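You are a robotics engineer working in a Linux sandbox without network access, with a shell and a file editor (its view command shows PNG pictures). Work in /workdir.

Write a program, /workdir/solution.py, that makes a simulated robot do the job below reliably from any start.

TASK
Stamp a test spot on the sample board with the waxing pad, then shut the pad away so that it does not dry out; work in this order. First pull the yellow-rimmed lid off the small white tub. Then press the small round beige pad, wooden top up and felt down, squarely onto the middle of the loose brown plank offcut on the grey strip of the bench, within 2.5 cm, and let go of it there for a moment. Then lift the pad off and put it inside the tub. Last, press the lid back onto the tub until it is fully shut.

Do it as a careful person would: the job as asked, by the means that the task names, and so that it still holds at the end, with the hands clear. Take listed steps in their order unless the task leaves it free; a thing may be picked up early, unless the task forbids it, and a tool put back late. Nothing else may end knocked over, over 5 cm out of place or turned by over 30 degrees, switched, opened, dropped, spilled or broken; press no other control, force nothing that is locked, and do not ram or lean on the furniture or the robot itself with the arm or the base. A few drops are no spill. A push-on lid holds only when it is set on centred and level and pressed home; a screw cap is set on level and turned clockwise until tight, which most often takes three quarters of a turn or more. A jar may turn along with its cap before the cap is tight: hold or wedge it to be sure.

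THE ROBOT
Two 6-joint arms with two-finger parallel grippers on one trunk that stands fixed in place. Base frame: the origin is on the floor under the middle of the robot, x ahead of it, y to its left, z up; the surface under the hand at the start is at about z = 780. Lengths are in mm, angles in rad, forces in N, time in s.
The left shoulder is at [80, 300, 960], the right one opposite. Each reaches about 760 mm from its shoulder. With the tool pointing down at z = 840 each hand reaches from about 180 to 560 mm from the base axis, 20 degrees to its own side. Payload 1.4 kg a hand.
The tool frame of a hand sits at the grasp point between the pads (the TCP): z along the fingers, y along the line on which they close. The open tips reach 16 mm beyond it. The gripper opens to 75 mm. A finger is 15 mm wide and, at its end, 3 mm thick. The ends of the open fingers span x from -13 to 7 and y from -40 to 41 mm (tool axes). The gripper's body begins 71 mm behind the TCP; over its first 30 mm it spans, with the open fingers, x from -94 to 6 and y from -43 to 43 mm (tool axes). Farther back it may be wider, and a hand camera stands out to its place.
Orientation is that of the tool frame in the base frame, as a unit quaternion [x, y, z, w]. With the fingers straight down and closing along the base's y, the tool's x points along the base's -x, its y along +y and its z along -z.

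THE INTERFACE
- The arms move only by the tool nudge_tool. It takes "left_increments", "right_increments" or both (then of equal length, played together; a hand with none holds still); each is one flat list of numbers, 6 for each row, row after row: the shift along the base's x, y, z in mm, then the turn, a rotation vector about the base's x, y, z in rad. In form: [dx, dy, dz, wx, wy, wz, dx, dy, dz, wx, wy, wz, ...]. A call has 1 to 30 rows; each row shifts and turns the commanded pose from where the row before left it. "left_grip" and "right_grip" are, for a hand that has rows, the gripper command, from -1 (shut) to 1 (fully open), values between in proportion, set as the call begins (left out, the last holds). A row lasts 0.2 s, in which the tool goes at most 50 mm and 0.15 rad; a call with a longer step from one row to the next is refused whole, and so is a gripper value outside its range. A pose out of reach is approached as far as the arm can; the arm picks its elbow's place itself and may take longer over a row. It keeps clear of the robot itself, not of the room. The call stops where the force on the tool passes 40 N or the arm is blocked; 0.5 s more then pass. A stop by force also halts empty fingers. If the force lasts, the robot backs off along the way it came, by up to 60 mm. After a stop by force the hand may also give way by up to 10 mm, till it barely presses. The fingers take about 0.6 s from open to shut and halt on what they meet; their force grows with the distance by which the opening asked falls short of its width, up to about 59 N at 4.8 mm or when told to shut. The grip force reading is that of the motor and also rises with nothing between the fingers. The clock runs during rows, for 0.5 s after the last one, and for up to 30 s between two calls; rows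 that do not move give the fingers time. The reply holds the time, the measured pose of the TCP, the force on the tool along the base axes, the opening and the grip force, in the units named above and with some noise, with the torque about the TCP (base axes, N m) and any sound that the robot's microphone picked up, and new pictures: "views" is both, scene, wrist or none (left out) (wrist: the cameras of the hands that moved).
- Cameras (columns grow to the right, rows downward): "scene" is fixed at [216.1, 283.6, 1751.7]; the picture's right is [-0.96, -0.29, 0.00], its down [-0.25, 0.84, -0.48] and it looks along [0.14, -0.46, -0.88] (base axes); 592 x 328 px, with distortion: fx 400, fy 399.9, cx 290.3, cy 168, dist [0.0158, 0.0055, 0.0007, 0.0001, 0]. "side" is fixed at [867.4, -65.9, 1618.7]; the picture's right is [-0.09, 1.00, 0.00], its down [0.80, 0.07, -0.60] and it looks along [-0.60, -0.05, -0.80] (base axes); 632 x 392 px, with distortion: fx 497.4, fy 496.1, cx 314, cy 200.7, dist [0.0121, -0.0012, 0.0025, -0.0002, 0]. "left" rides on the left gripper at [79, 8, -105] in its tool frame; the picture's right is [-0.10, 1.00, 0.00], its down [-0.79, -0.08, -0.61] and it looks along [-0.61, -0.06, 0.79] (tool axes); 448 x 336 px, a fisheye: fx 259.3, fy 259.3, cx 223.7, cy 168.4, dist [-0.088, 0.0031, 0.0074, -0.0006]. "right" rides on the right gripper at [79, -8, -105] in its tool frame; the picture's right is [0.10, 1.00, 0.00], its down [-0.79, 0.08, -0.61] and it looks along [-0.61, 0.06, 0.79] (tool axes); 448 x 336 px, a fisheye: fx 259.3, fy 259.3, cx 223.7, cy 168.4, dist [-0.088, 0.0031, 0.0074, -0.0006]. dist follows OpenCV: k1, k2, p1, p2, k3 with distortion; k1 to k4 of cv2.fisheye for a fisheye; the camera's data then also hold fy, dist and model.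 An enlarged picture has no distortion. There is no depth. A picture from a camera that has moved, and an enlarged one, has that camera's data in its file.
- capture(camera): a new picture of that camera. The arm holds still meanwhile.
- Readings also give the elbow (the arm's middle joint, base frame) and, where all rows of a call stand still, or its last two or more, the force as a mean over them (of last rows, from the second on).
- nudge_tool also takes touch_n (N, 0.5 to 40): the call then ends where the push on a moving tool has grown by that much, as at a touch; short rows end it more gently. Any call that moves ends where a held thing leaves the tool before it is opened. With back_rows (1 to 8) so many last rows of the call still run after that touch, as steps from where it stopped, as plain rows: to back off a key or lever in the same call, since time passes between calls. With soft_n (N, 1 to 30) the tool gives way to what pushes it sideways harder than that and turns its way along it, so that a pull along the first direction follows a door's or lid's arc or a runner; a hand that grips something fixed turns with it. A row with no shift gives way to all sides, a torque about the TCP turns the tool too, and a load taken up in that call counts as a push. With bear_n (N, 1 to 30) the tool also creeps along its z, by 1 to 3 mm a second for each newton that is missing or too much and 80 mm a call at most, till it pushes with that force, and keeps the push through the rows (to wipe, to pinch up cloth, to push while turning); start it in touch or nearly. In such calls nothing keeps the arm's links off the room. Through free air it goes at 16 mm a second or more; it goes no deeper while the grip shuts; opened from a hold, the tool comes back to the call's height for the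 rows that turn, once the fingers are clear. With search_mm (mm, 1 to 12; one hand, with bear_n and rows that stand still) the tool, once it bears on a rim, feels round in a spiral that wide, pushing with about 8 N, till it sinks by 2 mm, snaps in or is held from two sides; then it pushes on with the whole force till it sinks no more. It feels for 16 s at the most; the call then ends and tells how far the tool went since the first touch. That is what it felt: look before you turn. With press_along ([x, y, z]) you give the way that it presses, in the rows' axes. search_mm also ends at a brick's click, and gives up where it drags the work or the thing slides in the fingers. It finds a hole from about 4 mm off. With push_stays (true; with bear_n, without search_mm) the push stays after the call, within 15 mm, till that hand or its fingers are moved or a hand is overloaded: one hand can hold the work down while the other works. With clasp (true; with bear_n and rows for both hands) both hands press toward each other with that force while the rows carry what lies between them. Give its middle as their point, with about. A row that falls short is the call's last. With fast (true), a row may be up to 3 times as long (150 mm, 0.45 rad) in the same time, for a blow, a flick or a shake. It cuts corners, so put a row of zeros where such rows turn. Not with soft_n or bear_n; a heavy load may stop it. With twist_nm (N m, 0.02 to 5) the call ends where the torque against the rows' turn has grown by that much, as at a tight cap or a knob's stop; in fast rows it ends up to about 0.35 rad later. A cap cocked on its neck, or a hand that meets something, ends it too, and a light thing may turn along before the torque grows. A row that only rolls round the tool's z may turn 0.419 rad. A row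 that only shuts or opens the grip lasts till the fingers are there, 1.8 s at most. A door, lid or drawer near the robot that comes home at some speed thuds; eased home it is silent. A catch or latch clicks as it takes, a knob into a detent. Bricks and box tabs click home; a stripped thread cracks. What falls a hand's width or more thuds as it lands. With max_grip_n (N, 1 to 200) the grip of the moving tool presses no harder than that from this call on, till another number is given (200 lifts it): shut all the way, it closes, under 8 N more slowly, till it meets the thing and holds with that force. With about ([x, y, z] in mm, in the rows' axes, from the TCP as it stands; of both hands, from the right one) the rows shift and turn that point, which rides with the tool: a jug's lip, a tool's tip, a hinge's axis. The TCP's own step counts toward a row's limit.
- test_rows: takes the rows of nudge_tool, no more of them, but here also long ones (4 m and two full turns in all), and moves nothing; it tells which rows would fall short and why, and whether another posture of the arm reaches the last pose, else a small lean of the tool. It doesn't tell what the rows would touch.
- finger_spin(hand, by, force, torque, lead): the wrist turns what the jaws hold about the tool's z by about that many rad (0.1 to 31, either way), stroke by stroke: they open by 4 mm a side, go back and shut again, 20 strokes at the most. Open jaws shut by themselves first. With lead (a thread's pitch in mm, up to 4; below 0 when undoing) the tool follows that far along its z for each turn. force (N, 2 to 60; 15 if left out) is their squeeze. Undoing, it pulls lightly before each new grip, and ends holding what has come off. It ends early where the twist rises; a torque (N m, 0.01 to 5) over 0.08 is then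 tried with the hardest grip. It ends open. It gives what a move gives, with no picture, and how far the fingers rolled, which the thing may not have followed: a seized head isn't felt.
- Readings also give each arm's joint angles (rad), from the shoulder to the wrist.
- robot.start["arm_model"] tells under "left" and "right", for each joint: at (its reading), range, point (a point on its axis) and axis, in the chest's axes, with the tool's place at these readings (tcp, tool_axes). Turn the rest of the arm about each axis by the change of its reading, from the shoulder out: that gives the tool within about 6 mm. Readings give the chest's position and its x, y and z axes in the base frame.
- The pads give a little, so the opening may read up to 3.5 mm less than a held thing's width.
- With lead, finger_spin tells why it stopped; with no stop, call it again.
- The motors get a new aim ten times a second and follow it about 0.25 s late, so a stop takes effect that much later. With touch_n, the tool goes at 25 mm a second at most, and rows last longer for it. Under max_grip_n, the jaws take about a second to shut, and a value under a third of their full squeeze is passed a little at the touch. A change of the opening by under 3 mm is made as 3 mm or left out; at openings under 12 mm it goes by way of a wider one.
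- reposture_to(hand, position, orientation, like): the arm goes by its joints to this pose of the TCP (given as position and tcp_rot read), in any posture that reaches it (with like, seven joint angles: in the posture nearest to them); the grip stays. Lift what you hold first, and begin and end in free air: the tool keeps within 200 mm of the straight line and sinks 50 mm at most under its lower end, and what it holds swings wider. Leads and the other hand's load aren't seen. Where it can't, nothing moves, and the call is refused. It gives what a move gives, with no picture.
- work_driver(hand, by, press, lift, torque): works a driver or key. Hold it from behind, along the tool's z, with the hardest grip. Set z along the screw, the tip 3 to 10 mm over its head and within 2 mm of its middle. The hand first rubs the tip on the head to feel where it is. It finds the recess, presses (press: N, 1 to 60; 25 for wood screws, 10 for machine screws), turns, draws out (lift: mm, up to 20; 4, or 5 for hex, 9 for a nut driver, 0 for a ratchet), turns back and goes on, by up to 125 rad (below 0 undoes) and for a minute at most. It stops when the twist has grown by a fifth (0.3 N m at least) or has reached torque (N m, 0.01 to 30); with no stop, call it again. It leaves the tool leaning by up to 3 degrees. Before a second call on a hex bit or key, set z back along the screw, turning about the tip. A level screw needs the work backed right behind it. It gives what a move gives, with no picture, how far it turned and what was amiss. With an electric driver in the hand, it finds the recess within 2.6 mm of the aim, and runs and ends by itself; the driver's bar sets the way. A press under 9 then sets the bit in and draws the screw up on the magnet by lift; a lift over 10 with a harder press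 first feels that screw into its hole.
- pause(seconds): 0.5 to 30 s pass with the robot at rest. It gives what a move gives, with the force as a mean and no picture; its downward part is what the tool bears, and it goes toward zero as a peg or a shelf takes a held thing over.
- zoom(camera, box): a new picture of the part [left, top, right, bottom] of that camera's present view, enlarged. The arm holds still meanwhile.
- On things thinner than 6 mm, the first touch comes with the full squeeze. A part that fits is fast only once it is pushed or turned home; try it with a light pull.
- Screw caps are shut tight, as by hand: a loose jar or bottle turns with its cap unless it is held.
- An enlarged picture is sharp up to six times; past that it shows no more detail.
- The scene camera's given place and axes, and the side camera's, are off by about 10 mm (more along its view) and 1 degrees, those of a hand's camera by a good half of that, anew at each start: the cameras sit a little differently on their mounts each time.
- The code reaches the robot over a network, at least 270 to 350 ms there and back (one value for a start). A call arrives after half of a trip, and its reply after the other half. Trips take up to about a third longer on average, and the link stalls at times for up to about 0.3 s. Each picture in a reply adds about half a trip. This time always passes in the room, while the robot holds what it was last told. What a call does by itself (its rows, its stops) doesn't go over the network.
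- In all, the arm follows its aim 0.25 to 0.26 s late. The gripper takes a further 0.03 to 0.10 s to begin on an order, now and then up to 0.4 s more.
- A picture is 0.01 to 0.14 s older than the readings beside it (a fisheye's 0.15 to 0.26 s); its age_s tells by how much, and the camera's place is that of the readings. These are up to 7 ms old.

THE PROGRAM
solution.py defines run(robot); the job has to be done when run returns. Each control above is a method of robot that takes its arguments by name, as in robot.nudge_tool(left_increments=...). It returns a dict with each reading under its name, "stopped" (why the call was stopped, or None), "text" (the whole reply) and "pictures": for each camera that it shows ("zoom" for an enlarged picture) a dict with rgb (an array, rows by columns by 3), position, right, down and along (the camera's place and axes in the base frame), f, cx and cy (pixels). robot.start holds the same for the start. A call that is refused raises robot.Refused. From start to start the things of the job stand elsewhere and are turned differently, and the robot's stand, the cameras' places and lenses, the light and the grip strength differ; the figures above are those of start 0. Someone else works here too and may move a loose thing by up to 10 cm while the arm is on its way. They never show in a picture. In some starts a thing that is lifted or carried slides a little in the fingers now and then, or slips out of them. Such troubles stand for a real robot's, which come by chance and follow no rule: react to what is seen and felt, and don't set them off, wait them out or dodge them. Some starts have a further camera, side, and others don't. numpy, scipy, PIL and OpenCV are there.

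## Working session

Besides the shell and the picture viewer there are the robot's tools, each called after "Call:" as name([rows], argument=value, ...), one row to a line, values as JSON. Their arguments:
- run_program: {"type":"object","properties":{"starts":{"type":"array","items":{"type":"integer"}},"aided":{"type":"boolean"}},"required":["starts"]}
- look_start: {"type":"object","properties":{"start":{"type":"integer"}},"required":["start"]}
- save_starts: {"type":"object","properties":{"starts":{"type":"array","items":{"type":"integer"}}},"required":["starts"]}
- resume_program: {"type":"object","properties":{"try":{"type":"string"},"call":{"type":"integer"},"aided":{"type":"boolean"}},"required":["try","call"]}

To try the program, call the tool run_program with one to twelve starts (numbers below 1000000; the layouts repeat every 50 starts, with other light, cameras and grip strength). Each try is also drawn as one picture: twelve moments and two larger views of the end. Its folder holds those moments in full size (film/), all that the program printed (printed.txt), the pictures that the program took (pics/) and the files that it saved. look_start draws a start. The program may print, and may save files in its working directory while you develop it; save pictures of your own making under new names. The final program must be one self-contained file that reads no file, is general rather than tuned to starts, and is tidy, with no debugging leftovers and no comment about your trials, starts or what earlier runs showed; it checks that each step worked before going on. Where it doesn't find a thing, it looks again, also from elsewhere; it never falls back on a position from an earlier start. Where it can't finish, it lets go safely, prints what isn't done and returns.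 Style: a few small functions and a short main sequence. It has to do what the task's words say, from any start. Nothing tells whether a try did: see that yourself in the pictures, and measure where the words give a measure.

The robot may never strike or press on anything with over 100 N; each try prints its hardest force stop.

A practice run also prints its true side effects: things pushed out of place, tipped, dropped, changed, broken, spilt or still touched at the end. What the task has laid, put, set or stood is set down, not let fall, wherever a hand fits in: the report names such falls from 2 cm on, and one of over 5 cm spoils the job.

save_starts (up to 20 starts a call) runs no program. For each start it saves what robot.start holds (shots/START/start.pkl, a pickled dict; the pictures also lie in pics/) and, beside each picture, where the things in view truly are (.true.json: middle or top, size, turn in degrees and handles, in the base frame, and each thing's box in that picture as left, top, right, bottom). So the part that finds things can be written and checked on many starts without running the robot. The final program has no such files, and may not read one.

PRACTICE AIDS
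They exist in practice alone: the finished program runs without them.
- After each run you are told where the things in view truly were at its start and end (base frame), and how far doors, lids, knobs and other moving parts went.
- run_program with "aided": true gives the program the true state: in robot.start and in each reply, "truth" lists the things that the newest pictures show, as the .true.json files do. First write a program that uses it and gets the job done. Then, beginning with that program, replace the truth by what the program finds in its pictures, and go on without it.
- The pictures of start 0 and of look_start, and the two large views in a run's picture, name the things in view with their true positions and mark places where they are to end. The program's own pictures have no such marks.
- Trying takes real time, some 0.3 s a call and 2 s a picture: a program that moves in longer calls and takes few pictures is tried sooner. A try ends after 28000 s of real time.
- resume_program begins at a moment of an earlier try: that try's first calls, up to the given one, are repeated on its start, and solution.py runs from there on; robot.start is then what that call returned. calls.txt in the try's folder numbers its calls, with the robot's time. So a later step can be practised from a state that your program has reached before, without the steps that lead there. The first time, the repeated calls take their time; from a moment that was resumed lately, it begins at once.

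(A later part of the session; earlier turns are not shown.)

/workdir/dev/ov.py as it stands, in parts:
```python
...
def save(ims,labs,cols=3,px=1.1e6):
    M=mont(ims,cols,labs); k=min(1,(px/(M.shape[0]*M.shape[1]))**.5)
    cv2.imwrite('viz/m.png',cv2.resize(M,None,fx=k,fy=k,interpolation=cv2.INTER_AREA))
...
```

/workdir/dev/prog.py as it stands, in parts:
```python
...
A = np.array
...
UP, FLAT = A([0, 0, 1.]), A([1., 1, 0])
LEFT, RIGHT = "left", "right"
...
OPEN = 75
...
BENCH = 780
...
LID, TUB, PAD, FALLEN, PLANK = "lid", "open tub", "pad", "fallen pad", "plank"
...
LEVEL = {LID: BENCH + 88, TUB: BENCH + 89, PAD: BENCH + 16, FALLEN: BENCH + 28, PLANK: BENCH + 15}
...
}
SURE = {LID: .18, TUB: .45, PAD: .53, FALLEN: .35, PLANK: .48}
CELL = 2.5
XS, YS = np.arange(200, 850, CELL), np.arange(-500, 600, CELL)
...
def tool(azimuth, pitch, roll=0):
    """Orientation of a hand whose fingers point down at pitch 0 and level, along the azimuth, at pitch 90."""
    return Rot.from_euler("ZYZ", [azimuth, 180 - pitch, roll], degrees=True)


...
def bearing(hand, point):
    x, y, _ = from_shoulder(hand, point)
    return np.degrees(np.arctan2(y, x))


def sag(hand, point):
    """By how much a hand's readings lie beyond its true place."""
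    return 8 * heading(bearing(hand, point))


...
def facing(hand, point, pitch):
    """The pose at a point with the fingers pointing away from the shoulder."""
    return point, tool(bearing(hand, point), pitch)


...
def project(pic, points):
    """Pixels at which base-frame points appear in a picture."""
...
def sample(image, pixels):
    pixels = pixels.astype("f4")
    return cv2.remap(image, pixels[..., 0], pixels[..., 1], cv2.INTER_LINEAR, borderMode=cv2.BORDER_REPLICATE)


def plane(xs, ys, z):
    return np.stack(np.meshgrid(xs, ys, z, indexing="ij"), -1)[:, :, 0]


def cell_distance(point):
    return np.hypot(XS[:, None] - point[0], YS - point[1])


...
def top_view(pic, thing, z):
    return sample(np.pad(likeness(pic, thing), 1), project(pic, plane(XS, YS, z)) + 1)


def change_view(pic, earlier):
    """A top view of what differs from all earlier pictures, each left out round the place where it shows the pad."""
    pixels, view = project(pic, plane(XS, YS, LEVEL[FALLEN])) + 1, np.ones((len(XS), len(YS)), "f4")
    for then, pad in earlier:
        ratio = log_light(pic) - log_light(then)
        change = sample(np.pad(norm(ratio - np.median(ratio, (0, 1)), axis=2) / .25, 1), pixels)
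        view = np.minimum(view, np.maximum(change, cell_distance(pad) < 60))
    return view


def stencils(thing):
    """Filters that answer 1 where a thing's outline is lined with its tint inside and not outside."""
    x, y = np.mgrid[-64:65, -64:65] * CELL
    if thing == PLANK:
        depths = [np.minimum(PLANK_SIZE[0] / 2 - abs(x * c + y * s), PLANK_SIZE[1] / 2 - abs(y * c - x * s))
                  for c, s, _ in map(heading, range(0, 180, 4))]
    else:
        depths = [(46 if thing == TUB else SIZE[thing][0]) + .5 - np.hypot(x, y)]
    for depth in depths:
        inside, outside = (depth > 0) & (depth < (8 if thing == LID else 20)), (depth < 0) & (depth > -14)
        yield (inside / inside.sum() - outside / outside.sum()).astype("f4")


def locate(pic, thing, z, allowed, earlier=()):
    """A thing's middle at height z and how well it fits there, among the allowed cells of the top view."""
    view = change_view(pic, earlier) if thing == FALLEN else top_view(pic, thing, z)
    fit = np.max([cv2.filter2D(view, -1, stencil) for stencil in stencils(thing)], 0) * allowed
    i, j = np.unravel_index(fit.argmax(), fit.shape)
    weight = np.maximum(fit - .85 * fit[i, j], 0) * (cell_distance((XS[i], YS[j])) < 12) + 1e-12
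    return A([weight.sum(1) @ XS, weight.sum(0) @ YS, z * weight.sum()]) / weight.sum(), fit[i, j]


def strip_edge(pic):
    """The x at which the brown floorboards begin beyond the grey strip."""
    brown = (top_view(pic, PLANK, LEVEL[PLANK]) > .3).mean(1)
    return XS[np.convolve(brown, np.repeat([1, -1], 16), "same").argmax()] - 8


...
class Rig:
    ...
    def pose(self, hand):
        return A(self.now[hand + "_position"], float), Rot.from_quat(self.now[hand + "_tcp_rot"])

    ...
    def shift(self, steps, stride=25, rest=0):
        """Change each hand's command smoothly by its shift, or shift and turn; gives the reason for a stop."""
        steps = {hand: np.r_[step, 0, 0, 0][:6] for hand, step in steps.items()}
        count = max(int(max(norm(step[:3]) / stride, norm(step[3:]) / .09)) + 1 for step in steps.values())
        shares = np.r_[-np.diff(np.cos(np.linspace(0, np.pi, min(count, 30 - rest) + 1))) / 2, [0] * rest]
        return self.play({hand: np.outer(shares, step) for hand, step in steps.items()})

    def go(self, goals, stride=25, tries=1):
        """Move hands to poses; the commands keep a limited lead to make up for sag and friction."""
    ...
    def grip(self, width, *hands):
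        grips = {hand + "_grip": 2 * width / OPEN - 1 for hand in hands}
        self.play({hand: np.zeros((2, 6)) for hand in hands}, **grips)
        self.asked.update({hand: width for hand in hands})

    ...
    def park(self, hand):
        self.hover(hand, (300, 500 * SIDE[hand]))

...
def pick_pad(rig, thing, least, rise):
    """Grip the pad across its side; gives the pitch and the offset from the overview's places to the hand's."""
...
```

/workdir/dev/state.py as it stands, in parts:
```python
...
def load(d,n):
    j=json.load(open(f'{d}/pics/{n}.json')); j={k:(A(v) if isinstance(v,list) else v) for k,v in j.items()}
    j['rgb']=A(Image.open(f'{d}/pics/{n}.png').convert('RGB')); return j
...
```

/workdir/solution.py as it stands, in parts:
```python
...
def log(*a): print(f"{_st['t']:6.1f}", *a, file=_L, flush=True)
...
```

```bash
cd /workdir && sed -n 380,760p dev/prog.py
```

```text
        """Make the soft joints press down harder by this force (N) over so many rows; gives the reason for a stop."""
        give = jacobian(hand, *self.pose(hand))[2] * -force / count / STIFFNESS
        rows, told = np.zeros((count + 1, 6)), self.told[hand]
        for row in rows[:count]:
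            row += jacobian(hand, *told) @ give * [1000, 1000, 1000, 1, 1, 1]
            told = moved(told, row)
        return self.play({hand: rows}, fast=count < 6)

    def grip(self, width, *hands):
        grips = {hand + "_grip": 2 * width / OPEN - 1 for hand in hands}
        self.play({hand: np.zeros((2, 6)) for hand in hands}, **grips)
        self.asked.update({hand: width for hand in hands})

    def rise(self, hand):
        """Lift a hand clear of the tub, drawing it in as far as keeps the elbow bent."""
        point, turn = self.pose(hand)
        if point[2] < CLEAR - 10:
            steps = [UP * (CLEAR - point[2]) - heading(bearing(hand, point)) * back for back in (0, 20, 40)]
            self.shift({hand: max(steps, key=lambda step: min(0, slack(hand, point + step, turn, .9)))})

    def hover(self, hand, point):
        """Go high over a point, well clear of everything on the strip."""
        point = A([*point[:2], HIGH], float)
        self.rise(hand)
        self.travel(hand, *facing(hand, point, steepest(hand, [point], 20, 80)))

    def park(self, hand):
        self.hover(hand, (300, 500 * SIDE[hand]))

    def picture(self, camera):
        pic = self.call("capture", camera=camera)["pictures"][camera]
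        if camera in SIDE:
            pic["position"] = pic["position"] + self.pose(camera)[1].apply(self.mount[camera])
        return pic

    def sight(self, hand, thing, guess, within):
        """Where a hand's own camera sees a thing, in terms of that hand's readings."""
        pic = self.picture(hand)
        middle, fit = fit_fallen(pic, guess) if thing == FALLEN else fit_disc(pic, thing, guess)
        sure = {TUB: .4, FALLEN: .35}.get(thing, .25)
        check(fit > sure and norm(middle - guess) < within, f"the {thing} is no longer where it was")
        return middle

    def overview(self, thing):
        """A picture of the strip: from the scene camera, or from elsewhere when that has missed a thing twice."""
        camera = "scene" if thing == FALLEN else self.cameras[max(0, self.blind - 1) % len(self.cameras)]
        if camera != LEFT:
            return self.picture(camera)
        lookout = A([self.edge - 170, -130 if thing in (LID, TUB) else 130, BENCH + 300])
        lookout -= 210 * heading(bearing(LEFT, lookout))
        self.travel(LEFT, *facing(LEFT, lookout, steepest(LEFT, [lookout], 30, 60, .8)))
        pic = self.picture(LEFT)
        self.park(LEFT)
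        return pic

    def area(self, thing, eye):
        """The cells of the top view where a thing can be: near the tub, or else not behind the tub's mouth."""
        strip = abs(XS[:, None] - self.edge + 160) < 148
        if self.tub is None:
            return strip & (YS > -400)
        if thing in (LID, TUB):
            return strip & (cell_distance(self.tub) < 140)
        behind = eye + (self.tub - eye) * (eye[2] - LEVEL[PAD]) / (eye[2] - LEVEL[TUB])
        return strip & (YS > -400) & (cell_distance(behind) > 70)

    def spot(self, thing, z=None):
        """Where a thing is seen on the strip, or None."""
        pic = self.overview(thing)
        area = self.area(thing, pic["position"])
        middle, fit = locate(pic, thing, z or LEVEL[thing] - 20 * (thing == TUB), area, self.earlier)
        if thing == TUB:
            middle, fit = fit_disc(pic, TUB, middle + 20 * UP, upright=True)
        if thing == PAD and on_plank(pic, middle):
            middle, fit = locate(pic, PAD, LEVEL[PAD] + PLANK_SIZE[2], area)
        if thing == PAD and fit > SURE[PAD] and self.blind < 2:
            self.earlier.append((pic, middle))
        return middle if fit > SURE[thing] else None

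    def find(self, thing, z=None):
        middle = self.spot(thing, z)
        self.blind += middle is None
        check(middle is not None, f"the {thing} is not to be seen")
        return middle


# ---------------------------------------------------------------- the lid

def holds(rig, hand, thing):
    return rig.asked[hand] == 0 and GRIP[thing][0] < rig.opening(hand) < GRIP[thing][1]


def pinch_rim(rig):
    """Pinch the lid's rim from both sides with level fingers; gives each hand's heading."""
    rig.grip(45, LEFT, RIGHT)
    lid = rig.tub = rig.find(LID)
    seen, ways, room = {LEFT: lid, RIGHT: lid}, {}, rig.edge - lid[0]

    def poses(back, rise):
        right, right_turn = rim_turn(RIGHT, seen[RIGHT], room - 50, 90)
        left, left_turn = rim_turn(LEFT, seen[LEFT], room, right - 140)
        ways.update({LEFT: heading(left), RIGHT: heading(right)})
        turns = {LEFT: left_turn, RIGHT: right_turn}
        return {hand: (seen[hand] - ways[hand] * back + UP * rise, turns[hand]) for hand in SIDE}

    for hand, pose in poses(115, 85).items():
        rig.travel(hand, *pose)
    for back, rise, within, stride in ((105, 14, 70, 25), (88, 6, 40, 6), (77, 2, 30, 6)):
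        seen = {hand: rig.sight(hand, LID, seen[hand], within) for hand in SIDE}
        rig.go(poses(back, rise), stride, tries=2)
    rig.bias = np.mean([seen[hand] - lid - sag(hand, lid) for hand in SIDE], 0) * FLAT
    rig.shift({hand: ways[hand] * 6 for hand in SIDE}, stride=3)
    rig.grip(18, LEFT, RIGHT)
    rig.shift({hand: ways[hand] * -3 for hand in SIDE})
    rig.grip(0, LEFT, RIGHT)
    check(all(holds(rig, hand, LID) for hand in SIDE), "the fingers missed the lid's rim")
    rig.shift({hand: ways[hand] * -3 for hand in SIDE})
    return ways


def lift_lid(rig, way):
    """Pull the pinched lid up with both hands, then take a deeper grip on it with the right one."""
    start = rig.pose(RIGHT)
    for _ in range(25):
        if rig.pose(RIGHT)[0][2] > start[0][2] + 32:
            break
        stopped = rig.shift({hand: UP * (4 if rig.sealed else 10) for hand in SIDE}, stride=4)
        check(not stopped, stopped)
    check(not rig.sealed, "the lid did not come off")
    apart = rig.pose(RIGHT)[0] - rig.pose(LEFT)[0] + 16 * way
    rig.grip(24, RIGHT)
    rig.go({RIGHT: (rig.pose(LEFT)[0] + apart, start[1])}, stride=6, tries=3)
    rig.grip(0, RIGHT)
    check(holds(rig, RIGHT, LID), "the right hand did not get the lid")
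    rig.taken[RIGHT] = start[0] + 16 * way + 10 * UP, start[1]


def pull_lid(rig):
    """Take the lid off and hold it beside the tub in the right hand."""
    ways = pinch_rim(rig)
    seats = {hand: rig.pose(hand) for hand in SIDE}
    try:
        lift_lid(rig, ways[RIGHT])
    except Trouble:
        rig.go(seats, stride=4)
        rig.grip(30, LEFT, RIGHT)
        raise
    rig.grip(OPEN, LEFT)
    rig.shift({LEFT: ways[LEFT] * -35})
    rig.park(LEFT)
    middle = seats[RIGHT][0] + 62 * ways[RIGHT]
    aside = middle + 160 * heading(bearing(RIGHT, middle) - 102)
    aside[0] = min(aside[0], rig.edge - 115)
    aside[1] = middle[1] - np.sqrt(160 ** 2 - (aside[0] - middle[0]) ** 2)
    azimuth, turn = rim_turn(RIGHT, aside, rig.edge - 50 - aside[0], 90)
    rig.aside = aside - 45 * heading(azimuth) + 42 * UP, turn
    rig.go({RIGHT: rig.aside}, stride=15, tries=2)
    check(holds(rig, RIGHT, LID), "the lid left the fingers")


def lay_lid(rig):
    """Lower the lid a little beyond the tub's middle, draw it back till its skirt hooks on the rim, and let go."""
    rig.go({RIGHT: rig.aside}, stride=15)
    rig.tub = rig.find(TUB)
    azimuth, turn = rim_turn(RIGHT, rig.tub, rig.edge - 50 - rig.tub[0], 90, 80)
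    way, level = heading(azimuth), rig.taken[RIGHT][0][2] - 10 + 40 * (.07 - turn.apply(UP)[2])
    aim = rig.tub + 6 * way + 2 * heading(bearing(RIGHT, rig.tub) + 90)

    def miss():
        return (aim - rig.find(LID, LEVEL[LID] + rig.pose(RIGHT)[0][2] - level)) * FLAT

    off = aim + sag(RIGHT, aim) + rig.bias - 45 * way - rig.pose(RIGHT)[0]
    for rise in (42, 22, 13, 13):
        rig.go({RIGHT: (np.r_[(rig.pose(RIGHT)[0] + off)[:2], level + rise], turn)}, stride=12, tries=2)
        off = miss()
        if rise == 13 and norm(off) < 3:
            break
    check(norm(off) < 8 and holds(rig, RIGHT, LID), "the lid is not over the tub")
    rig.shift({RIGHT: -5 * UP}, stride=4)
    stretch = np.interp(norm(from_shoulder(RIGHT, aim)), [400, 600], [0, 1])
    rig.shift({RIGHT: -way * (22 + 9 * stretch)}, stride=3, rest=1)
    rig.grip(24, RIGHT)
    rig.shift({RIGHT: UP * (8 + 6 * stretch) - 5 * way}, stride=4)
    rig.shift({RIGHT: -35 * way}, stride=4)
    rig.shift({RIGHT: -10 * way + 30 * UP})
    rig.tub = rig.tub - 18 * way  # the hook drags the tub along, and a lid that misses its seat lies beyond it


def find_lid(rig):
    """Where the overview shows the loose lid, and the hand that is nearer to it."""
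    rig.park(RIGHT)
    lid = rig.find(LID)
    return lid, LEFT if lid[1] > 0 else RIGHT


def sight_lid(rig, hand, lid, turn):
    """Shut a hand, bring it over the loose lid and look at the lid from there."""
    view = lid + 35 * UP - 60 * turn.apply(UP)
    rig.grip(0, hand)
    rig.hover(hand, view)
    rig.go({hand: (view, turn)})
    return rig.sight(hand, LID, lid, 70)


def centre_lid(rig):
    """Stroke the lid's overhanging side inward with the flat of a finger, so that it drops into its seat."""
    lid, hand = find_lid(rig)
    ahead = bearing(hand, lid)
    out, across = A([heading(ahead), heading(ahead + 90)]) @ (lid - rig.tub) + 1e-9
    roll = np.clip(np.degrees(np.arctan(out / across)), -35, 35)
    side = np.sign(across) * heading(ahead + 90 - roll)
    pitch = steepest(hand, [lid + 90 * side, lid + 90 * side + 60 * UP], most=70)
    turn = tool(ahead, pitch, roll * (pitch < 45))
    rim = sight_lid(rig, hand, lid, turn) + turn.apply([3, 0, 0]) + 63 * side
    for gap, rise, stride in ((35, 50, 15), (35, 10, 10), (22, 5, 5), (10, 0, 5)):
        rig.go({hand: (rim + gap * side + rise * UP, turn)}, stride)
    rig.shift({hand: -32 * side + 4 * UP}, stride=4, rest=1)
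    rig.go({hand: (rim + 35 * side, turn)}, stride=10, tries=3)
    rig.shift({hand: 60 * UP}, stride=15)
    rig.park(hand)
    rig.tub = lid + 5 * side  # a further stroke is to come from the other side


def press_lid(rig):
    """Set the fingertips on the middle of the lid and press it home with a short, firm push."""
    lid, hand = find_lid(rig)
    turn = facing(hand, lid, steepest(hand, [lid, lid + 90 * UP], 6, 76))[1]
    point = sight_lid(rig, hand, lid, turn) + 5 * UP - turn.apply([7, 0, 16])
    rig.go({hand: (point + 30 * UP, turn)}, stride=12)
    rig.go({hand: (point + 15 * UP, turn)}, stride=12, tries=2)
    above = moved(rig.told[hand], np.r_[35 * UP, 0, 0, 0])
    rig.go({hand: (point, turn)}, stride=3)
    stopped = rig.bear(hand, 5, 8) or rig.bear(hand, 17, 3)
    if not (stopped or rig.sealed):
        rig.bear(hand, 8, 2)
    rig.shift({hand: between(rig.told[hand], above)}, stride=15)
    check(rig.sealed, "the lid did not snap home")


def shut_tub(rig):
    if holds(rig, RIGHT, LID):
        lay_lid(rig)
    else:
        centre_lid(rig)
    press_lid(rig)


# ---------------------------------------------------------------- the pad

def pick_pad(rig, thing, least, rise):
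    """Grip the pad across its side; gives the pitch and the offset from the overview's places to the hand's."""
    pad = rig.find(thing)
    pad += sag(LEFT, pad)
    pitch = steepest(LEFT, [pad, pad + 60 * UP], least)
    seen, turn = facing(LEFT, pad + rig.bias, pitch)
    axis = turn.apply(UP)
    rig.grip(OPEN, LEFT)
    rig.hover(LEFT, seen - 90 * axis)
    for back, within in ((90, 60), (55, 20), (22, 20)):
        rig.go({LEFT: (seen + rise * UP - back * axis, turn)})
        seen = rig.sight(LEFT, thing, seen, within)
    if norm((seen - pad - rig.bias) * FLAT) > 18:
        let_go(rig, LEFT)
        bias = (seen - sag(LEFT, seen) - rig.find(thing)) * FLAT
        rig.bias = bias if norm(bias - rig.bias) < 50 else rig.bias
        raise Trouble("the pad is not quite where the overview showed it")
    rig.go({LEFT: (seen + rise * UP, turn)}, stride=8, tries=3)
    rig.grip(0, LEFT)
    check(holds(rig, LEFT, thing), "the fingers missed the pad")
    rig.taken[LEFT], rig.bias = rig.pose(LEFT), (seen - pad) * FLAT
    return pitch, rig.pose(LEFT)[0] - pad


def carry_pad(rig, point, turn, stride):
    rig.go({LEFT: (point, turn)}, stride, tries=1 if stride > 20 else 2)
    check(holds(rig, LEFT, FALLEN), "the pad left the fingers")


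def stamp(rig):
    """Press the pad onto the middle of the plank and let go of it there."""
    plank = rig.find(PLANK)
    plank += sag(LEFT, plank) + 16 * UP
    pitch, offset = pick_pad(rig, PAD, steepest(LEFT, [plank, plank + 60 * UP], 14), 5)
    point, turn = facing(LEFT, plank + offset, pitch)
    carry_pad(rig, np.r_[rig.pose(LEFT)[0][:2], point[2] + 35], rig.taken[LEFT][1], 22)
    carry_pad(rig, point + 30 * UP, turn, 22)
    carry_pad(rig, point + 10 * UP, turn, 10)
    carry_pad(rig, point - 5 * UP, turn, 5)
    for force in (3, 3, -5):
        rig.bear(LEFT, force)
    rig.grip(OPEN, LEFT)
    rig.shift({LEFT: -45 * turn.apply(UP) + 30 * UP}, stride=15)
    rig.park(LEFT)
    check(norm((rig.find(PAD) - rig.find(PLANK))[:2]) < 18, "the pad is off the plank's middle")


def stow_pad(rig):
    """Lower the pad into the tub as far as the fingers go, and let go."""
    rig.tub = rig.find(TUB)
    thing = FALLEN if rig.spot(PAD) is None else PAD
    way = heading(bearing(LEFT, rig.tub))
    short = way * np.interp(from_shoulder(LEFT, rig.tub) @ way, [600, 750], [0, 18])
    point = rig.tub + sag(LEFT, rig.tub) - short - 8 * UP
    point += pick_pad(rig, thing, steepest(LEFT, [point, point + 50 * UP], 22, 50, .7), 7)[1]
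    pitch = steepest(LEFT, [point, point + 50 * UP], 22, 80, .7)
    turn = facing(LEFT, point, pitch)[1]
    carry_pad(rig, np.r_[rig.pose(LEFT)[0][:2], point[2] + 60], rig.taken[LEFT][1], 22)
    carry_pad(rig, point + 60 * UP - 25 * way, turn, 22)
    point = rig.sight(LEFT, TUB, point + short, 50) - short
    carry_pad(rig, point + 38 * UP, turn, 8)
    check(norm((rig.pose(LEFT)[0] - point) * FLAT) < 15, "the left hand cannot reach over the tub")
    rig.go({LEFT: (point + 8 * UP, turn)}, stride=6)
    rig.go({LEFT: (point + max(.55 * pitch - 55, -22) * UP, turn)}, stride=5)
    rig.grip(65, LEFT)
    rig.shift({LEFT: 80 * UP - 25 * way}, stride=12)
    rig.park(LEFT)
    rig.tub = rig.find(TUB)
    check(rig.spot(PAD) is None, "the pad is not in the tub")


# ---------------------------------------------------------------- the job

def let_go(rig, hand):
    """Put back what a hand holds, and take the hand out of the way."""
    if hand in rig.taken and holds(rig, hand, FALLEN if hand == LEFT else LID):
        point, turn = rig.taken.pop(hand)
        rig.rise(hand)
        rig.travel(hand, np.r_[point[:2], CLEAR - 20], turn)
        rig.go({hand: (point, turn)}, stride=8, tries=2)
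    rig.grip(OPEN if rig.opening(hand) > 25 else 30, hand)
    if rig.pose(hand)[0][2] < CLEAR - 10:
        rig.shift({hand: 8 * UP - 45 * rig.pose(hand)[1].apply(UP)}, stride=10)
    rig.park(hand)


def attempt(rig, step, *hands):
    """Try a step a few times, each time with these hands freed first; tells whether it worked."""
    rig.blind = 0
    for _ in range(8):
        try:
            for hand in hands:
                let_go(rig, hand)
            step(rig)
            return True
        except (Trouble, rig.robot.Refused) as trouble:
            print(f"{step.__name__}: {trouble}")
    return False


def stand_clear(rig):
    for hand in SIDE:
        let_go(rig, hand)


def run(robot):
    rig = Rig(robot)
    opened = attempt(rig, pull_lid, LEFT, RIGHT)
    stamped = opened and attempt(rig, stamp, LEFT)
    stowed = stamped and attempt(rig, stow_pad, LEFT)
    shut = rig.sealed or attempt(rig, shut_tub, LEFT)
    clear = attempt(rig, stand_clear)
    steps = {"opening the tub": opened, "stamping": stamped, "putting the pad away": stowed,
             "shutting the tub": shut, "standing clear": clear}
    missing = [name for name, done in steps.items() if not done]
    print("Not done: " + ", ".join(missing) if missing else "Done.")
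```

```bash
cd /workdir && ls; ls dev; cat dev/build.sh dev/state.py dev/res9.py dev/trace.py
```

```text
dev
pics
runs
shots
solution.py
start0
viz
aik.py
bias.py
blk.py
build.sh
cmp.py
data.py
drop.py
drop2.py
e1.py
e10.py
e11.py
e12.py
e13.py
e14.py
e2.py
e3.py
e4.py
e5.py
e6.py
e7.py
e8.py
e9.py
fall.py
fall2.py
fit2.py
force.py
full1.py
jumps.py
kin.py
lay.py
lays.py
lays_h.py
lib.py
lib2.py
lidstat.py
lidt.py
lidv.py
mont.py
mp.py
offs.py
ov.py
ov2.py
ov3.py
ov4.py
padfit.py
padv.py
pk.py
plan1.py
plan2.py
prog.py
prog_v1.py
prog_v2.py
prog_v3.py
prog_v4.py
prog_v5.py
prog_v6.py
prog_v7.py
prog_v8.py
prog_v9.py
reach.py
refit.py
rep.py
res1.py
res2.py
res3.py
res4.py
res5.py
res6.py
res7.py
res8.py
res9.py
see.py
show.sh
snaps.py
state.py
stow.py
sum.sh
t1.py
t2.py
t3.py
t4.py
t5.py
t6.py
touch.py
trace.py
tubdata.py
tubfit.py
tubfit2.py
tubfit3.py
tv.py
v1.py
v2.py
v3.py
v4.py
v5.py
v6.py
verify.py
x1.py
x2.py
x3.py
xh.py
#!/bin/bash
cd /workdir; cat dev/prog.py dev/trace.py > solution.py
import sys,json,numpy as np
from PIL import Image
from scipy.spatial.transform import Rotation as Rot
sys.path.insert(0,'/workdir/dev'); import prog as P
A=np.array
def load(d,n):
    j=json.load(open(f'{d}/pics/{n}.json')); j={k:(A(v) if isinstance(v,list) else v) for k,v in j.items()}
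    j['rgb']=A(Image.open(f'{d}/pics/{n}.png').convert('RGB')); return j
def consts(d):
    M={}
    for h,s in (('left',1),('right',-1)):
        p=load(d,'000_'+h)
        T=np.array([[-.10*s,1,0],[-.79,-.08*s,-.61],[-.61,-.06*s,.79]])
        R=Rot.align_vectors([p['right'],p['down'],p['along']],T)[0]
        M[h]=P.mount_error(p,p['position']-R.apply([79,8*s,-105]),R).round(1).tolist()
    return M,float(P.strip_edge(load(d,'000_scene')))
if __name__=='__main__':
    d='runs/'+sys.argv[1]; M,E=consts(d)
    tub=P.fit_disc(load(d,sys.argv[2]),P.TUB,A(eval(sys.argv[3]),float),upright=True)[0]
    print(f"MOUNT, EDGE, TUBSEEN, CAMS = {M}, {E}, {tub.round(1).tolist()}, ['scene', 'side', 'left']")


# ======== resume harness: shut the tub from a laid lid, with a given overview camera
def start_rig(robot, start_dir_cams=('scene', 'side')):
    for t in robot.start.get('truth') or []: _T[t['name']] = t
    rig = Rig.__new__(Rig); rig.robot, rig.now = robot, dict(robot.start)
    rig.told = {h: rig.pose(h) for h in SIDE}
    rig.mount = {h: A(m) for h, m in MOUNT.items()}
    rig.edge, rig.cameras, rig.blind, rig.bias, rig.taken = EDGE, CAMS, 0, np.zeros(3), {}
    rig.sealed, rig.tub, rig.aside = False, A(TUBSEEN), None
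    rig.play({LEFT: np.zeros((1, 6))})
    return rig
def run(robot):
    rig = start_rig(robot); rig.blind = 2
    try:
        for k in range(3):
            try:
                (centre_lid(rig) if k else None); press_lid(rig); break
            except Trouble as t: print(t)
    finally: pickle.dump(_S, open('shots.pkl', 'wb'))


# ======== dev tracer
import pickle, sys, traceback
np.set_printoptions(precision=1, suppress=True, linewidth=200)
_L = open('log.txt', 'w'); _T = {}; _S = []; _st = {'t': 0}
_N = {LID: 'lid', TUB: 'wood filler tub', PAD: 'felt wax pad', FALLEN: 'felt wax pad', PLANK: 'plank offcut'}
def log(*a): print(f"{_st['t']:6.1f}", *a, file=_L, flush=True)
def _C(k): return A(_T[_N[k]]['centre']) if _N[k] in _T else A([0., 0, 0])
def _where():
    f = sys._getframe(2); o = []
    while f:
        if f.f_code.co_name in ('pinch_rim', 'pull_lid', 'lay_lid', 'press_lid', 'pick_pad', 'stamp', 'stow_pad', 'let_go', 'shut_tub', 'lift_lid', 'centre_lid'): o.append(f'{f.f_code.co_name}:{f.f_lineno}')
        f = f.f_back
    return o[0] if o else '-'
def _v(x): return '(' + ' '.join(f'{a:.0f}' for a in x) + ')'
def _tl(k): return _T.get(_N[k], {}).get('tilt', 0)
_call = Rig.call
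def call(s, name, **a):
    r = _call(s, name, **a); _st['t'] = s.now['time']; _st['n'] = _st.get('n', 0) + 1
    for t in r.get('truth') or []: _T[t['name']] = t
    x = [l[:130] for l in r['text'].split('\n') if l and not l.startswith(('left_', 'right_', 'chest', 'time', 'right joints', 'left joints', 'stops so far', 'taken'))]
    if name != 'capture':
        hs = [h for h in SIDE if h + '_increments' in a or a.get('hand') == h]
        log(_st['n'], _where(), name[:3], *[f"{h[0]}{_v(s.pose(h)[0])} F{_v(s.now[h + '_wrist_force'])} o{s.opening(h):.0f}" for h in hs],
            *([f"| tub{_v(_C(TUB))}{_tl(TUB)} lid{_v(_C(LID) - _C(TUB) - [0, 0, 43])}{_tl(LID)} pad{_v(_C(PAD))}{_tl(PAD)} pl{_v(_C(PLANK)[:2])}"] if _T else []), *(['!!', x] if x else []))
    return r
Rig.call = call
def _wrap(name):
    f = globals()[name]
    def g(pic, thing, *a, **k):
        r = f(pic, thing, *a, **k); m = r[0]
        _S.append(dict(f=name, pic=pic, thing=thing, args=a, res=r, T=dict(_T), at=_where(), n=_st.get('n')))
        log('   see', _where(), name, thing, None if m is None else _v(m), f'fit {r[1]:.2f}', '' if name == 'locate' else 'step ' + _v(m - a[0]), 'err ' + _v(m - _C(thing)) if _T and m is not None else '')
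        return r
    globals()[name] = g
_wrap("locate"); _wrap("fit_disc")
_check = check
def check(fine, why):
    if not fine: log('TROUBLE', _where(), why)
    _check(fine, why)
_run = run
def run(robot):
    for t in robot.start.get('truth') or []: _T[t['name']] = t
    try: _run(robot)
    finally: pickle.dump(_S, open('shots.pkl', 'wb'))
```

```bash
cd /workdir && cat > dev/fv.py <<'EOF'
import sys; sys.path.insert(0,'/workdir/dev')
from state import *
import cv2
d='runs/073_start2032'
import glob,os
print([os.path.basename(x) for x in sorted(glob.glob(d+'/pics/*scene.png'))])
e=[load(d,'074_scene'),load(d,'108_scene')]
p=load(d,'136_scene')
def tv(pic,z): return P.sample(pic['rgb'],P.project(pic,P.plane(P.XS,P.YS,z)))
ims=[tv(x,808)[40:200,150:330] for x in e+[p]]
like=P.top_view(p,P.PAD,808)[40:200,150:330]
ims.append(np.dstack([like*255]*3).astype('u1'))
im=np.hstack(ims); im=cv2.resize(im,None,fx=2,fy=2,interpolation=cv2.INTER_CUBIC)
Image.fromarray(im).save('viz/fv.png')
EOF
python3 dev/fv.py; ls runs | tail -30; grep -l "upturned\|tilt" runs/*/printed.txt | head
```

```text
['000_scene.png', '015_scene.png', '073_scene.png', '074_scene.png', '108_scene.png', '109_scene.png', '112_scene.png', '113_scene.png', '114_scene.png', '134_scene.png', '135_scene.png', '136_scene.png', '139_scene.png', '140_scene.png', '141_scene.png', '222_scene.png', '223_scene.png', '224_scene.png', '233_scene.png', '234_scene.png', '237_scene.png', '240_scene.png', '242_scene.png', '253_scene.png']
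068_start178
069_start1016
069_start1017
069_start1018
069_start1019
069_start1020
069_start1021
069_start1022
069_start1023
069_start1025
069_start1026
069_start1029
069_start1030
070_start1029
071_start1029
072_start1029
073_start2000
073_start2006
073_start2028
073_start2031
073_start2032
073_start2033
073_start2034
073_start2035
073_start2036
073_start2038
073_start2039
073_start2049
074_start2028
075_start2028
runs/003_start0/printed.txt
runs/004_start4/printed.txt
runs/073_start2032/printed.txt
```

View /workdir/viz/fv.png

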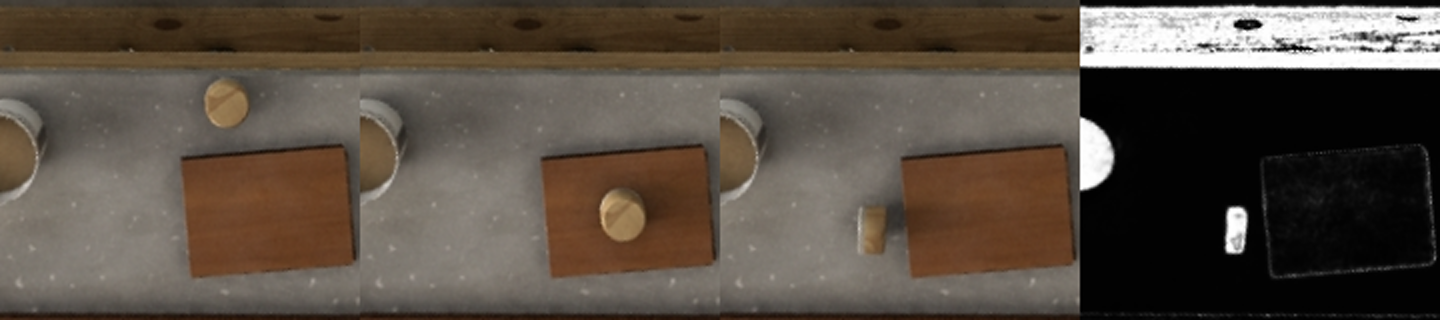

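```bash
cd /workdir && python3 - <<'EOF'
s=open('dev/prog.py').read()
a=s.index('def change_view'); b=s.index('def stencils')
s=s[:a]+'''def fresh_view(pic, earlier):
    """A top view of the pad's tint, less what earlier pictures show of it away from where the pad then was."""
    view = top_view(pic, PAD, LEVEL[FALLEN])
    for then, pad in earlier:
        view *= 1 - cv2.dilate(top_view(then, PAD, LEVEL[FALLEN]), np.ones((5, 5))) * (cell_distance(pad) > 60)
    return view


'''+s[b:]
s=s.replace("view = change_view(pic, earlier)","view = fresh_view(pic, earlier)")
open('dev/prog.py','w').write(s)
EOF
cat > dev/topple.py <<'EOF'


# ======== dev harness: leave the pad on edge or felt up before it is stowed
_stow, _done = stow_pad, []
def _turn_over(rig, thing, spot, yaw, by):
    pitch, offset = pick_pad(rig, thing, 4, 5)
    p, turn = rig.pose(LEFT)
    rig.go({LEFT: (p + 70 * UP, turn)})
    spot = A([*spot[:2], p[2] + 70])
    rig.go({LEFT: facing(LEFT, spot, pitch)})
    t2 = tool(bearing(LEFT, spot) + yaw, min(pitch + by, 80))
    rig.go({LEFT: (spot, t2)})
    rig.go({LEFT: (A([*spot[:2], BENCH + 42]), t2)}, stride=8, tries=2)
    rig.grip(OPEN, LEFT)
    rig.shift({LEFT: -45 * t2.apply(UP) + 40 * UP}, stride=15)
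    rig.park(LEFT)
def stow_pad(rig):
    if not _done:
        _done.append(1)
        k = int(abs(rig.earlier[0][1][1]) * 10)
        spot = rig.earlier[0][1] * FLAT + sag(LEFT, rig.earlier[0][1]) + rig.bias
        spot[0] = max(spot[0], 470)
        spot = (rig.tub + rig.earlier[-1][1]) / 2 if BETWEEN else spot
        log('TOPPLE', k % 2, spot)
        _turn_over(rig, PAD, spot, (k % 5 - 2) * 15, 76)
        if k % 2 or FLIP: _turn_over(rig, FALLEN, spot, 0, 60)
        log('TOPPLED')
    _stow(rig)
BETWEEN, FLIP = False, False
EOF
cat > dev/fv.py <<'EOF'
import sys; sys.path.insert(0,'/workdir/dev')
from state import *
import cv2
d='runs/073_start2032'
e=[load(d,'074_scene'),load(d,'108_scene')]
E=P.strip_edge(load(d,'000_scene'))
strip=(abs(P.XS[:,None]-E+160)<148)&(P.YS>-400)
earlier=[(x,P.locate(x,P.PAD,796,strip)[0]) for x in e]
print(earlier[0][1],earlier[1][1])
ims=[]
for n in ('136_scene','113_scene'):
    p=load(d,n)
    print(n,P.locate(p,P.FALLEN,808,strip,earlier))
    ims.append(np.vstack([P.sample(p['rgb'],P.project(p,P.plane(P.XS,P.YS,808))),np.dstack([P.fresh_view(p,earlier)*255]*3).astype('u1')]))
Image.fromarray(np.hstack(ims)).save('viz/fv.png')
EOF
python3 dev/fv.py
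```

```text
[432.25386757 159.25607385 796.00002353] [574.34256743 204.00213827 795.99997851]
136_scene (array([586.45503141,  67.08181218, 808.00002815]), np.float32(0.39856347))
113_scene (array([569.52090104, 203.16181206, 807.99998374]), np.float32(0.71449363))
```

View /workdir/viz/fv.png

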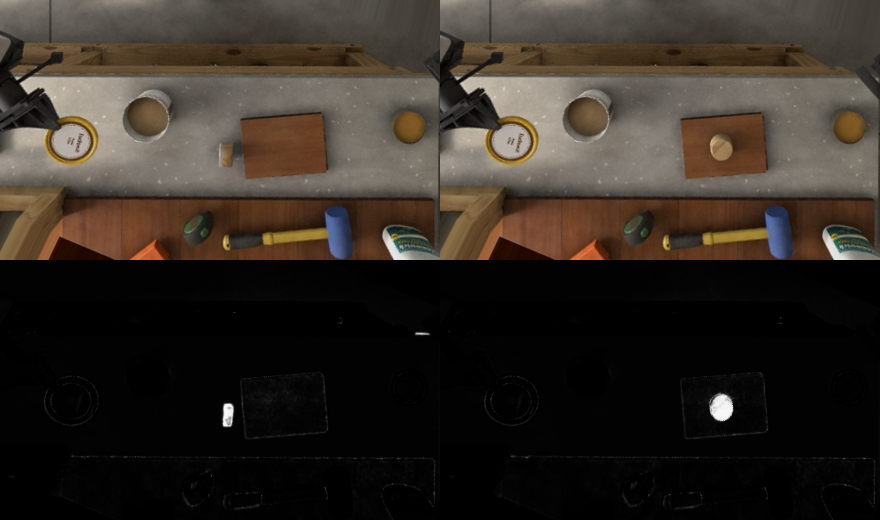

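```bash
cd /workdir && sed -i 's/PAD: .53, FALLEN: .35, PLANK/PAD: .53, FALLEN: .1, PLANK/' dev/prog.py && cat dev/prog.py dev/trace.py dev/topple.py > solution.py && cat dev/rep.py
```

```text
import sys,glob,re,numpy as np
# one line per run: troubles, slips, stamp miss, lid offsets, tub tilt
V=lambda s:np.array(s.split(),float)
for d in sorted(sum([glob.glob('runs/'+a) for a in sys.argv[1:]],[]),key=lambda d:(d.split('_')[0],int(d.split('start')[1]))):
    L=open(d+'/log.txt').read().split('\n'); o=[]; R=[]
    for l in L:
        if 'TROUBLE' in l: o.append(l.split('TROUBLE ')[1])
        m=re.search(r'(\d+) (\S+) .*!! (.*)',l)
        if m:
            t=m[3]
            if 'heard' in t and not re.search(r"heard: (pop|snap)'",t): o.append(f'#{m[1]} {m[2]} {t[:50]}')
            if 'stopped' in t: o.append(f'#{m[1]} {m[2]} '+re.sub(r'.*?\): ','',t)[:40])
        m=re.search(r'(\d+) (\w+):\d+ nud (.*) \| tub\((.*?)\)(\d*) lid\((.*?)\)(\d*) pad\((.*?)\)(\d*) pl\((.*?)\)',l)
        if m: R.append(dict(f=m[2],h=m[3],tub=V(m[4]),tt=int(m[5] or 0),lid=f'({m[6]}){m[7]}',pad=V(m[8]),pt=m[9],pl=V(m[10])))
    if not R: print(d[5:],o); continue
    F=lambda f:[r for r in R if r['f']==f]
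    st=F('stamp'); sw=[r for r in F('stow_pad') if re.search(r'o5\d',r['h'])]; ce=F('centre_lid'); pr=F('press_lid')
    print(d[5:],L[-2][:6],'stamp',(st[-1]['pad'][:2]-st[-1]['pl']).astype(int) if st else None,
      'stow',(*((sw[-1]['pad']-sw[-1]['tub'])[:2].astype(int).tolist()),int(sw[-1]['pad'][2]),sw[-1]['pt'],max(r['tt'] for r in F('stow_pad'))) if sw else None,
      'lid',ce[0]['lid'] if ce else None,pr[0]['lid'] if pr else None,'tub',int(np.linalg.norm((R[-1]['tub']-R[0]['tub'])[:2])),'pl',int(np.linalg.norm(R[-1]['pl']-R[0]['pl'])),o or '')
```

Call:
run_program(starts=[32,1,2,3,4,5], aided=true)

```text
start 32: the program ran to its end; ended at 357 s after 201 calls; force stops 0; side effects: none; picture: runs/076_start32/film.png
truly, at the start (base frame, mm): wood filler tub middle [482.0, -118.0, 825.0], turned 9.0 degrees; felt wax pad middle [433.0, 162.0, 796.0], turned 125.0 degrees; plank offcut middle [575.0, 217.0, 787.0], turned -175.0 degrees; lid middle [482.0, -118.0, 868.0], turned 9.0 degrees; floor wax tin middle [520.0, 530.0, 794.0], turned 90.0 degrees; moisture meter middle [545.0, -550.0, 791.0], turned 180.0 degrees; rubber mallet middle [790.0, 220.0, 827.0], turned 98.0 degrees
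truly, at the end (base frame, mm): wood filler tub middle [480.0, -129.0, 825.0], turned 2.0 degrees; felt wax pad middle [495.0, -142.0, 816.0], turned 86.0 degrees; plank offcut middle [575.0, 216.0, 787.0], turned -175.0 degrees; floor wax tin middle [520.0, 530.0, 794.0], turned 90.0 degrees; moisture meter middle [545.0, -550.0, 791.0], turned 180.0 degrees; lid middle [480.0, -129.0, 868.0], turned 2.0 degrees
truly, parts that move: spray bottle trigger turns from 0 (shut) to 20 (open) degrees: -0 at the start, -0 to -0 on the way, -0 at the end
Done.

start 1: the program ran to its end; ended at 354 s after 213 calls; force stops 2, the hardest at 45 N; side effects: none; picture: runs/076_start1/film.png
truly, at the start (base frame, mm): wood filler tub middle [371.0, -121.0, 825.0], turned -110.0 degrees; felt wax pad middle [329.0, 160.0, 796.0], turned 5.0 degrees; plank offcut middle [481.0, 168.0, 787.0], turned 170.0 degrees; lid middle [371.0, -121.0, 868.0], turned -110.0 degrees; floor wax tin middle [420.0, 530.0, 794.0], turned 90.0 degrees; moisture meter middle [445.0, -550.0, 791.0], turned 180.0 degrees; rubber mallet middle [690.0, 220.0, 827.0], turned 98.0 degrees; spray bottle middle [700.0, 520.0, 933.0], turned -100.0 degrees; tape measure middle [665.0, 0.0, 831.0], turned 120.0 degrees; tapping block middle [770.0, -138.0, 813.0], turned 38.0 degrees; spray bottle trigger middle [706.0, 556.0, 1023.0], turned to -0.0 degrees (shut 0.0, open 20.0)
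truly, at the end (base frame, mm): wood filler tub middle [365.0, -132.0, 825.0], turned -108.0 degrees; felt wax pad middle [372.0, -135.0, 800.0], turned -40.0 degrees; plank offcut middle [482.0, 168.0, 787.0], turned 170.0 degrees; floor wax tin middle [420.0, 530.0, 794.0], turned 90.0 degrees; moisture meter middle [445.0, -550.0, 791.0], turned 180.0 degrees; lid middle [365.0, -132.0, 868.0], turned -111.0 degrees; spray bottle middle [700.0, 520.0, 933.0], turned -100.0 degrees
truly, parts that move: spray bottle trigger turns from 0 (shut) to 20 (open) degrees: -0 at the start, -0 to -0 on the way, -0 at the end
stamp: stopped in row 5 (left hand): the held thing left the tool; the commanded pose is now the measured one
stamp: the pad is no longer where it was
stow_pad: stopped in row 9 (left hand): the force on the tool passed its limit at 45 N (the readings are from after the stop); the commanded pose is now the measured one
Done.

start 2: the program ran to its end; ended at 330 s after 183 calls; force stops 0; side effects: none; picture: runs/076_start2/film.png
truly, at the start (base frame, mm): wood filler tub middle [573.0, -143.0, 825.0], turned -166.0 degrees; felt wax pad middle [429.0, 5.0, 796.0], turned 76.0 degrees; plank offcut middle [522.0, 198.0, 787.0], turned 109.0 degrees; floor wax tin middle [520.0, 480.0, 794.0], turned 90.0 degrees; lid middle [573.0, -143.0, 868.0], turned -166.0 degrees; moisture meter middle [545.0, -600.0, 791.0], turned 180.0 degrees; rubber mallet middle [790.0, 170.0, 827.0], turned 98.0 degrees; spray bottle middle [800.0, 470.0, 933.0], turned -100.0 degrees; tape measure middle [765.0, -50.0, 831.0], turned 120.0 degrees
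truly, at the end (base frame, mm): wood filler tub middle [566.0, -149.0, 825.0], turned -162.0 degrees; felt wax pad middle [577.0, -162.0, 815.0], turned 98.0 degrees; plank offcut middle [522.0, 198.0, 787.0], turned 109.0 degrees; floor wax tin middle [520.0, 480.0, 794.0], turned 90.0 degrees; moisture meter middle [545.0, -600.0, 791.0], turned 180.0 degrees
truly, parts that move: spray bottle trigger turns from 0 (shut) to 20 (open) degrees: -0 at the start, -0 to -0 on the way, -0 at the end
Done.

start 3: the program ran to its end; ended at 322 s after 186 calls; force stops 1, the hardest at 40 N; side effects: none; picture: runs/076_start3/film.png
truly, at the start (base frame, mm): wood filler tub middle [585.0, -181.0, 825.0], turned -162.0 degrees; felt wax pad middle [552.0, -36.0, 796.0], turned 99.0 degrees; plank offcut middle [602.0, 159.0, 787.0], turned 19.0 degrees; lid middle [585.0, -181.0, 868.0], turned -162.0 degrees; floor wax tin middle [520.0, 480.0, 794.0], turned 90.0 degrees; moisture meter middle [545.0, -600.0, 791.0], turned 180.0 degrees; rubber mallet middle [790.0, 170.0, 827.0], turned 98.0 degrees; spray bottle middle [800.0, 470.0, 933.0], turned -100.0 degrees; tape measure middle [765.0, -50.0, 831.0], turned 120.0 degrees
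truly, at the end (base frame, mm): wood filler tub middle [573.0, -188.0, 825.0], turned -158.0 degrees; felt wax pad middle [572.0, -189.0, 800.0], turned 90.0 degrees; plank offcut middle [602.0, 159.0, 787.0], turned 19.0 degrees; floor wax tin middle [520.0, 480.0, 794.0], turned 90.0 degrees; moisture meter middle [545.0, -600.0, 791.0], turned 180.0 degrees; lid middle [573.0, -188.0, 868.0], turned -160.0 degrees
truly, parts that move: spray bottle trigger turns from 0 (shut) to 20 (open) degrees: -0 at the start, -0 to -0 on the way, -0 at the end
stow_pad: stopped in row 4 (left hand): the force on the tool passed its limit at 40 N (the readings are from after the stop); the commanded pose is now the measured one
Done.

start 4: the program ran to its end; ended at 308 s after 190 calls; force stops 0; side effects: none; picture: runs/076_start4/film.png
truly, at the start (base frame, mm): wood filler tub middle [462.0, -101.0, 825.0], turned 102.0 degrees; felt wax pad middle [381.0, 68.0, 796.0], turned 7.0 degrees; plank offcut middle [551.0, 175.0, 787.0], turned -3.0 degrees; lid middle [462.0, -101.0, 868.0], turned 102.0 degrees; floor wax tin middle [470.0, 480.0, 794.0], turned 90.0 degrees; moisture meter middle [495.0, -600.0, 791.0], turned 180.0 degrees; rubber mallet middle [740.0, 170.0, 827.0], turned 98.0 degrees; spray bottle middle [750.0, 470.0, 933.0], turned -100.0 degrees; tape measure middle [715.0, -50.0, 831.0], turned 120.0 degrees; spray bottle trigger middle [756.0, 506.0, 1023.0], turned to -0.0 degrees (shut 0.0, open 20.0); tapping block middle [820.0, -188.0, 813.0], turned 38.0 degrees
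truly, at the end (base frame, mm): wood filler tub middle [460.0, -111.0, 825.0], turned 105.0 degrees; felt wax pad middle [461.0, -113.0, 800.0], turned -24.0 degrees; plank offcut middle [551.0, 175.0, 787.0], turned -3.0 degrees; floor wax tin middle [470.0, 480.0, 794.0], turned 90.0 degrees; moisture meter middle [495.0, -600.0, 791.0], turned 180.0 degrees
truly, parts that move: spray bottle trigger turns from 0 (shut) to 20 (open) degrees: -0 at the start, -0 to -0 on the way, -0 at the end
stow_pad: stopped in row 5 (left hand): the held thing left the tool; the commanded pose is now the measured one
stow_pad: the pad is no longer where it was
Done.

start 5: the program ran to its end; ended at 324 s after 200 calls; force stops 1, the hardest at 52 N; side effects: none; picture: runs/076_start5/film.png
truly, at the start (base frame, mm): wood filler tub middle [435.0, 6.0, 825.0], turned -68.0 degrees; felt wax pad middle [390.0, 201.0, 796.0], turned -155.0 degrees; plank offcut middle [545.0, 250.0, 787.0], turned 168.0 degrees; floor wax tin middle [470.0, 530.0, 794.0], turned 90.0 degrees; moisture meter middle [495.0, -550.0, 791.0], turned 180.0 degrees; lid middle [435.0, 6.0, 868.0], turned -68.0 degrees; rubber mallet middle [740.0, 220.0, 827.0], turned 98.0 degrees; spray bottle middle [750.0, 520.0, 933.0], turned -100.0 degrees; tape measure middle [715.0, 0.0, 831.0], turned 120.0 degrees
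truly, at the end (base frame, mm): wood filler tub middle [429.0, -3.0, 825.0], turned -68.0 degrees; felt wax pad middle [427.0, -6.0, 800.0], turned 174.0 degrees; plank offcut middle [545.0, 250.0, 787.0], turned 168.0 degrees; floor wax tin middle [470.0, 530.0, 794.0], turned 90.0 degrees; moisture meter middle [495.0, -550.0, 791.0], turned 180.0 degrees
truly, parts that move: spray bottle trigger turns from 0 (shut) to 20 (open) degrees: -0 at the start, -0 to -0 on the way, -0 at the end
stow_pad: stopped in row 9 (left hand): the force on the tool passed its limit at 52 N (the readings are from after the stop); the commanded pose is now the measured one
stow_pad: the pad is no longer where it was
Done.
```

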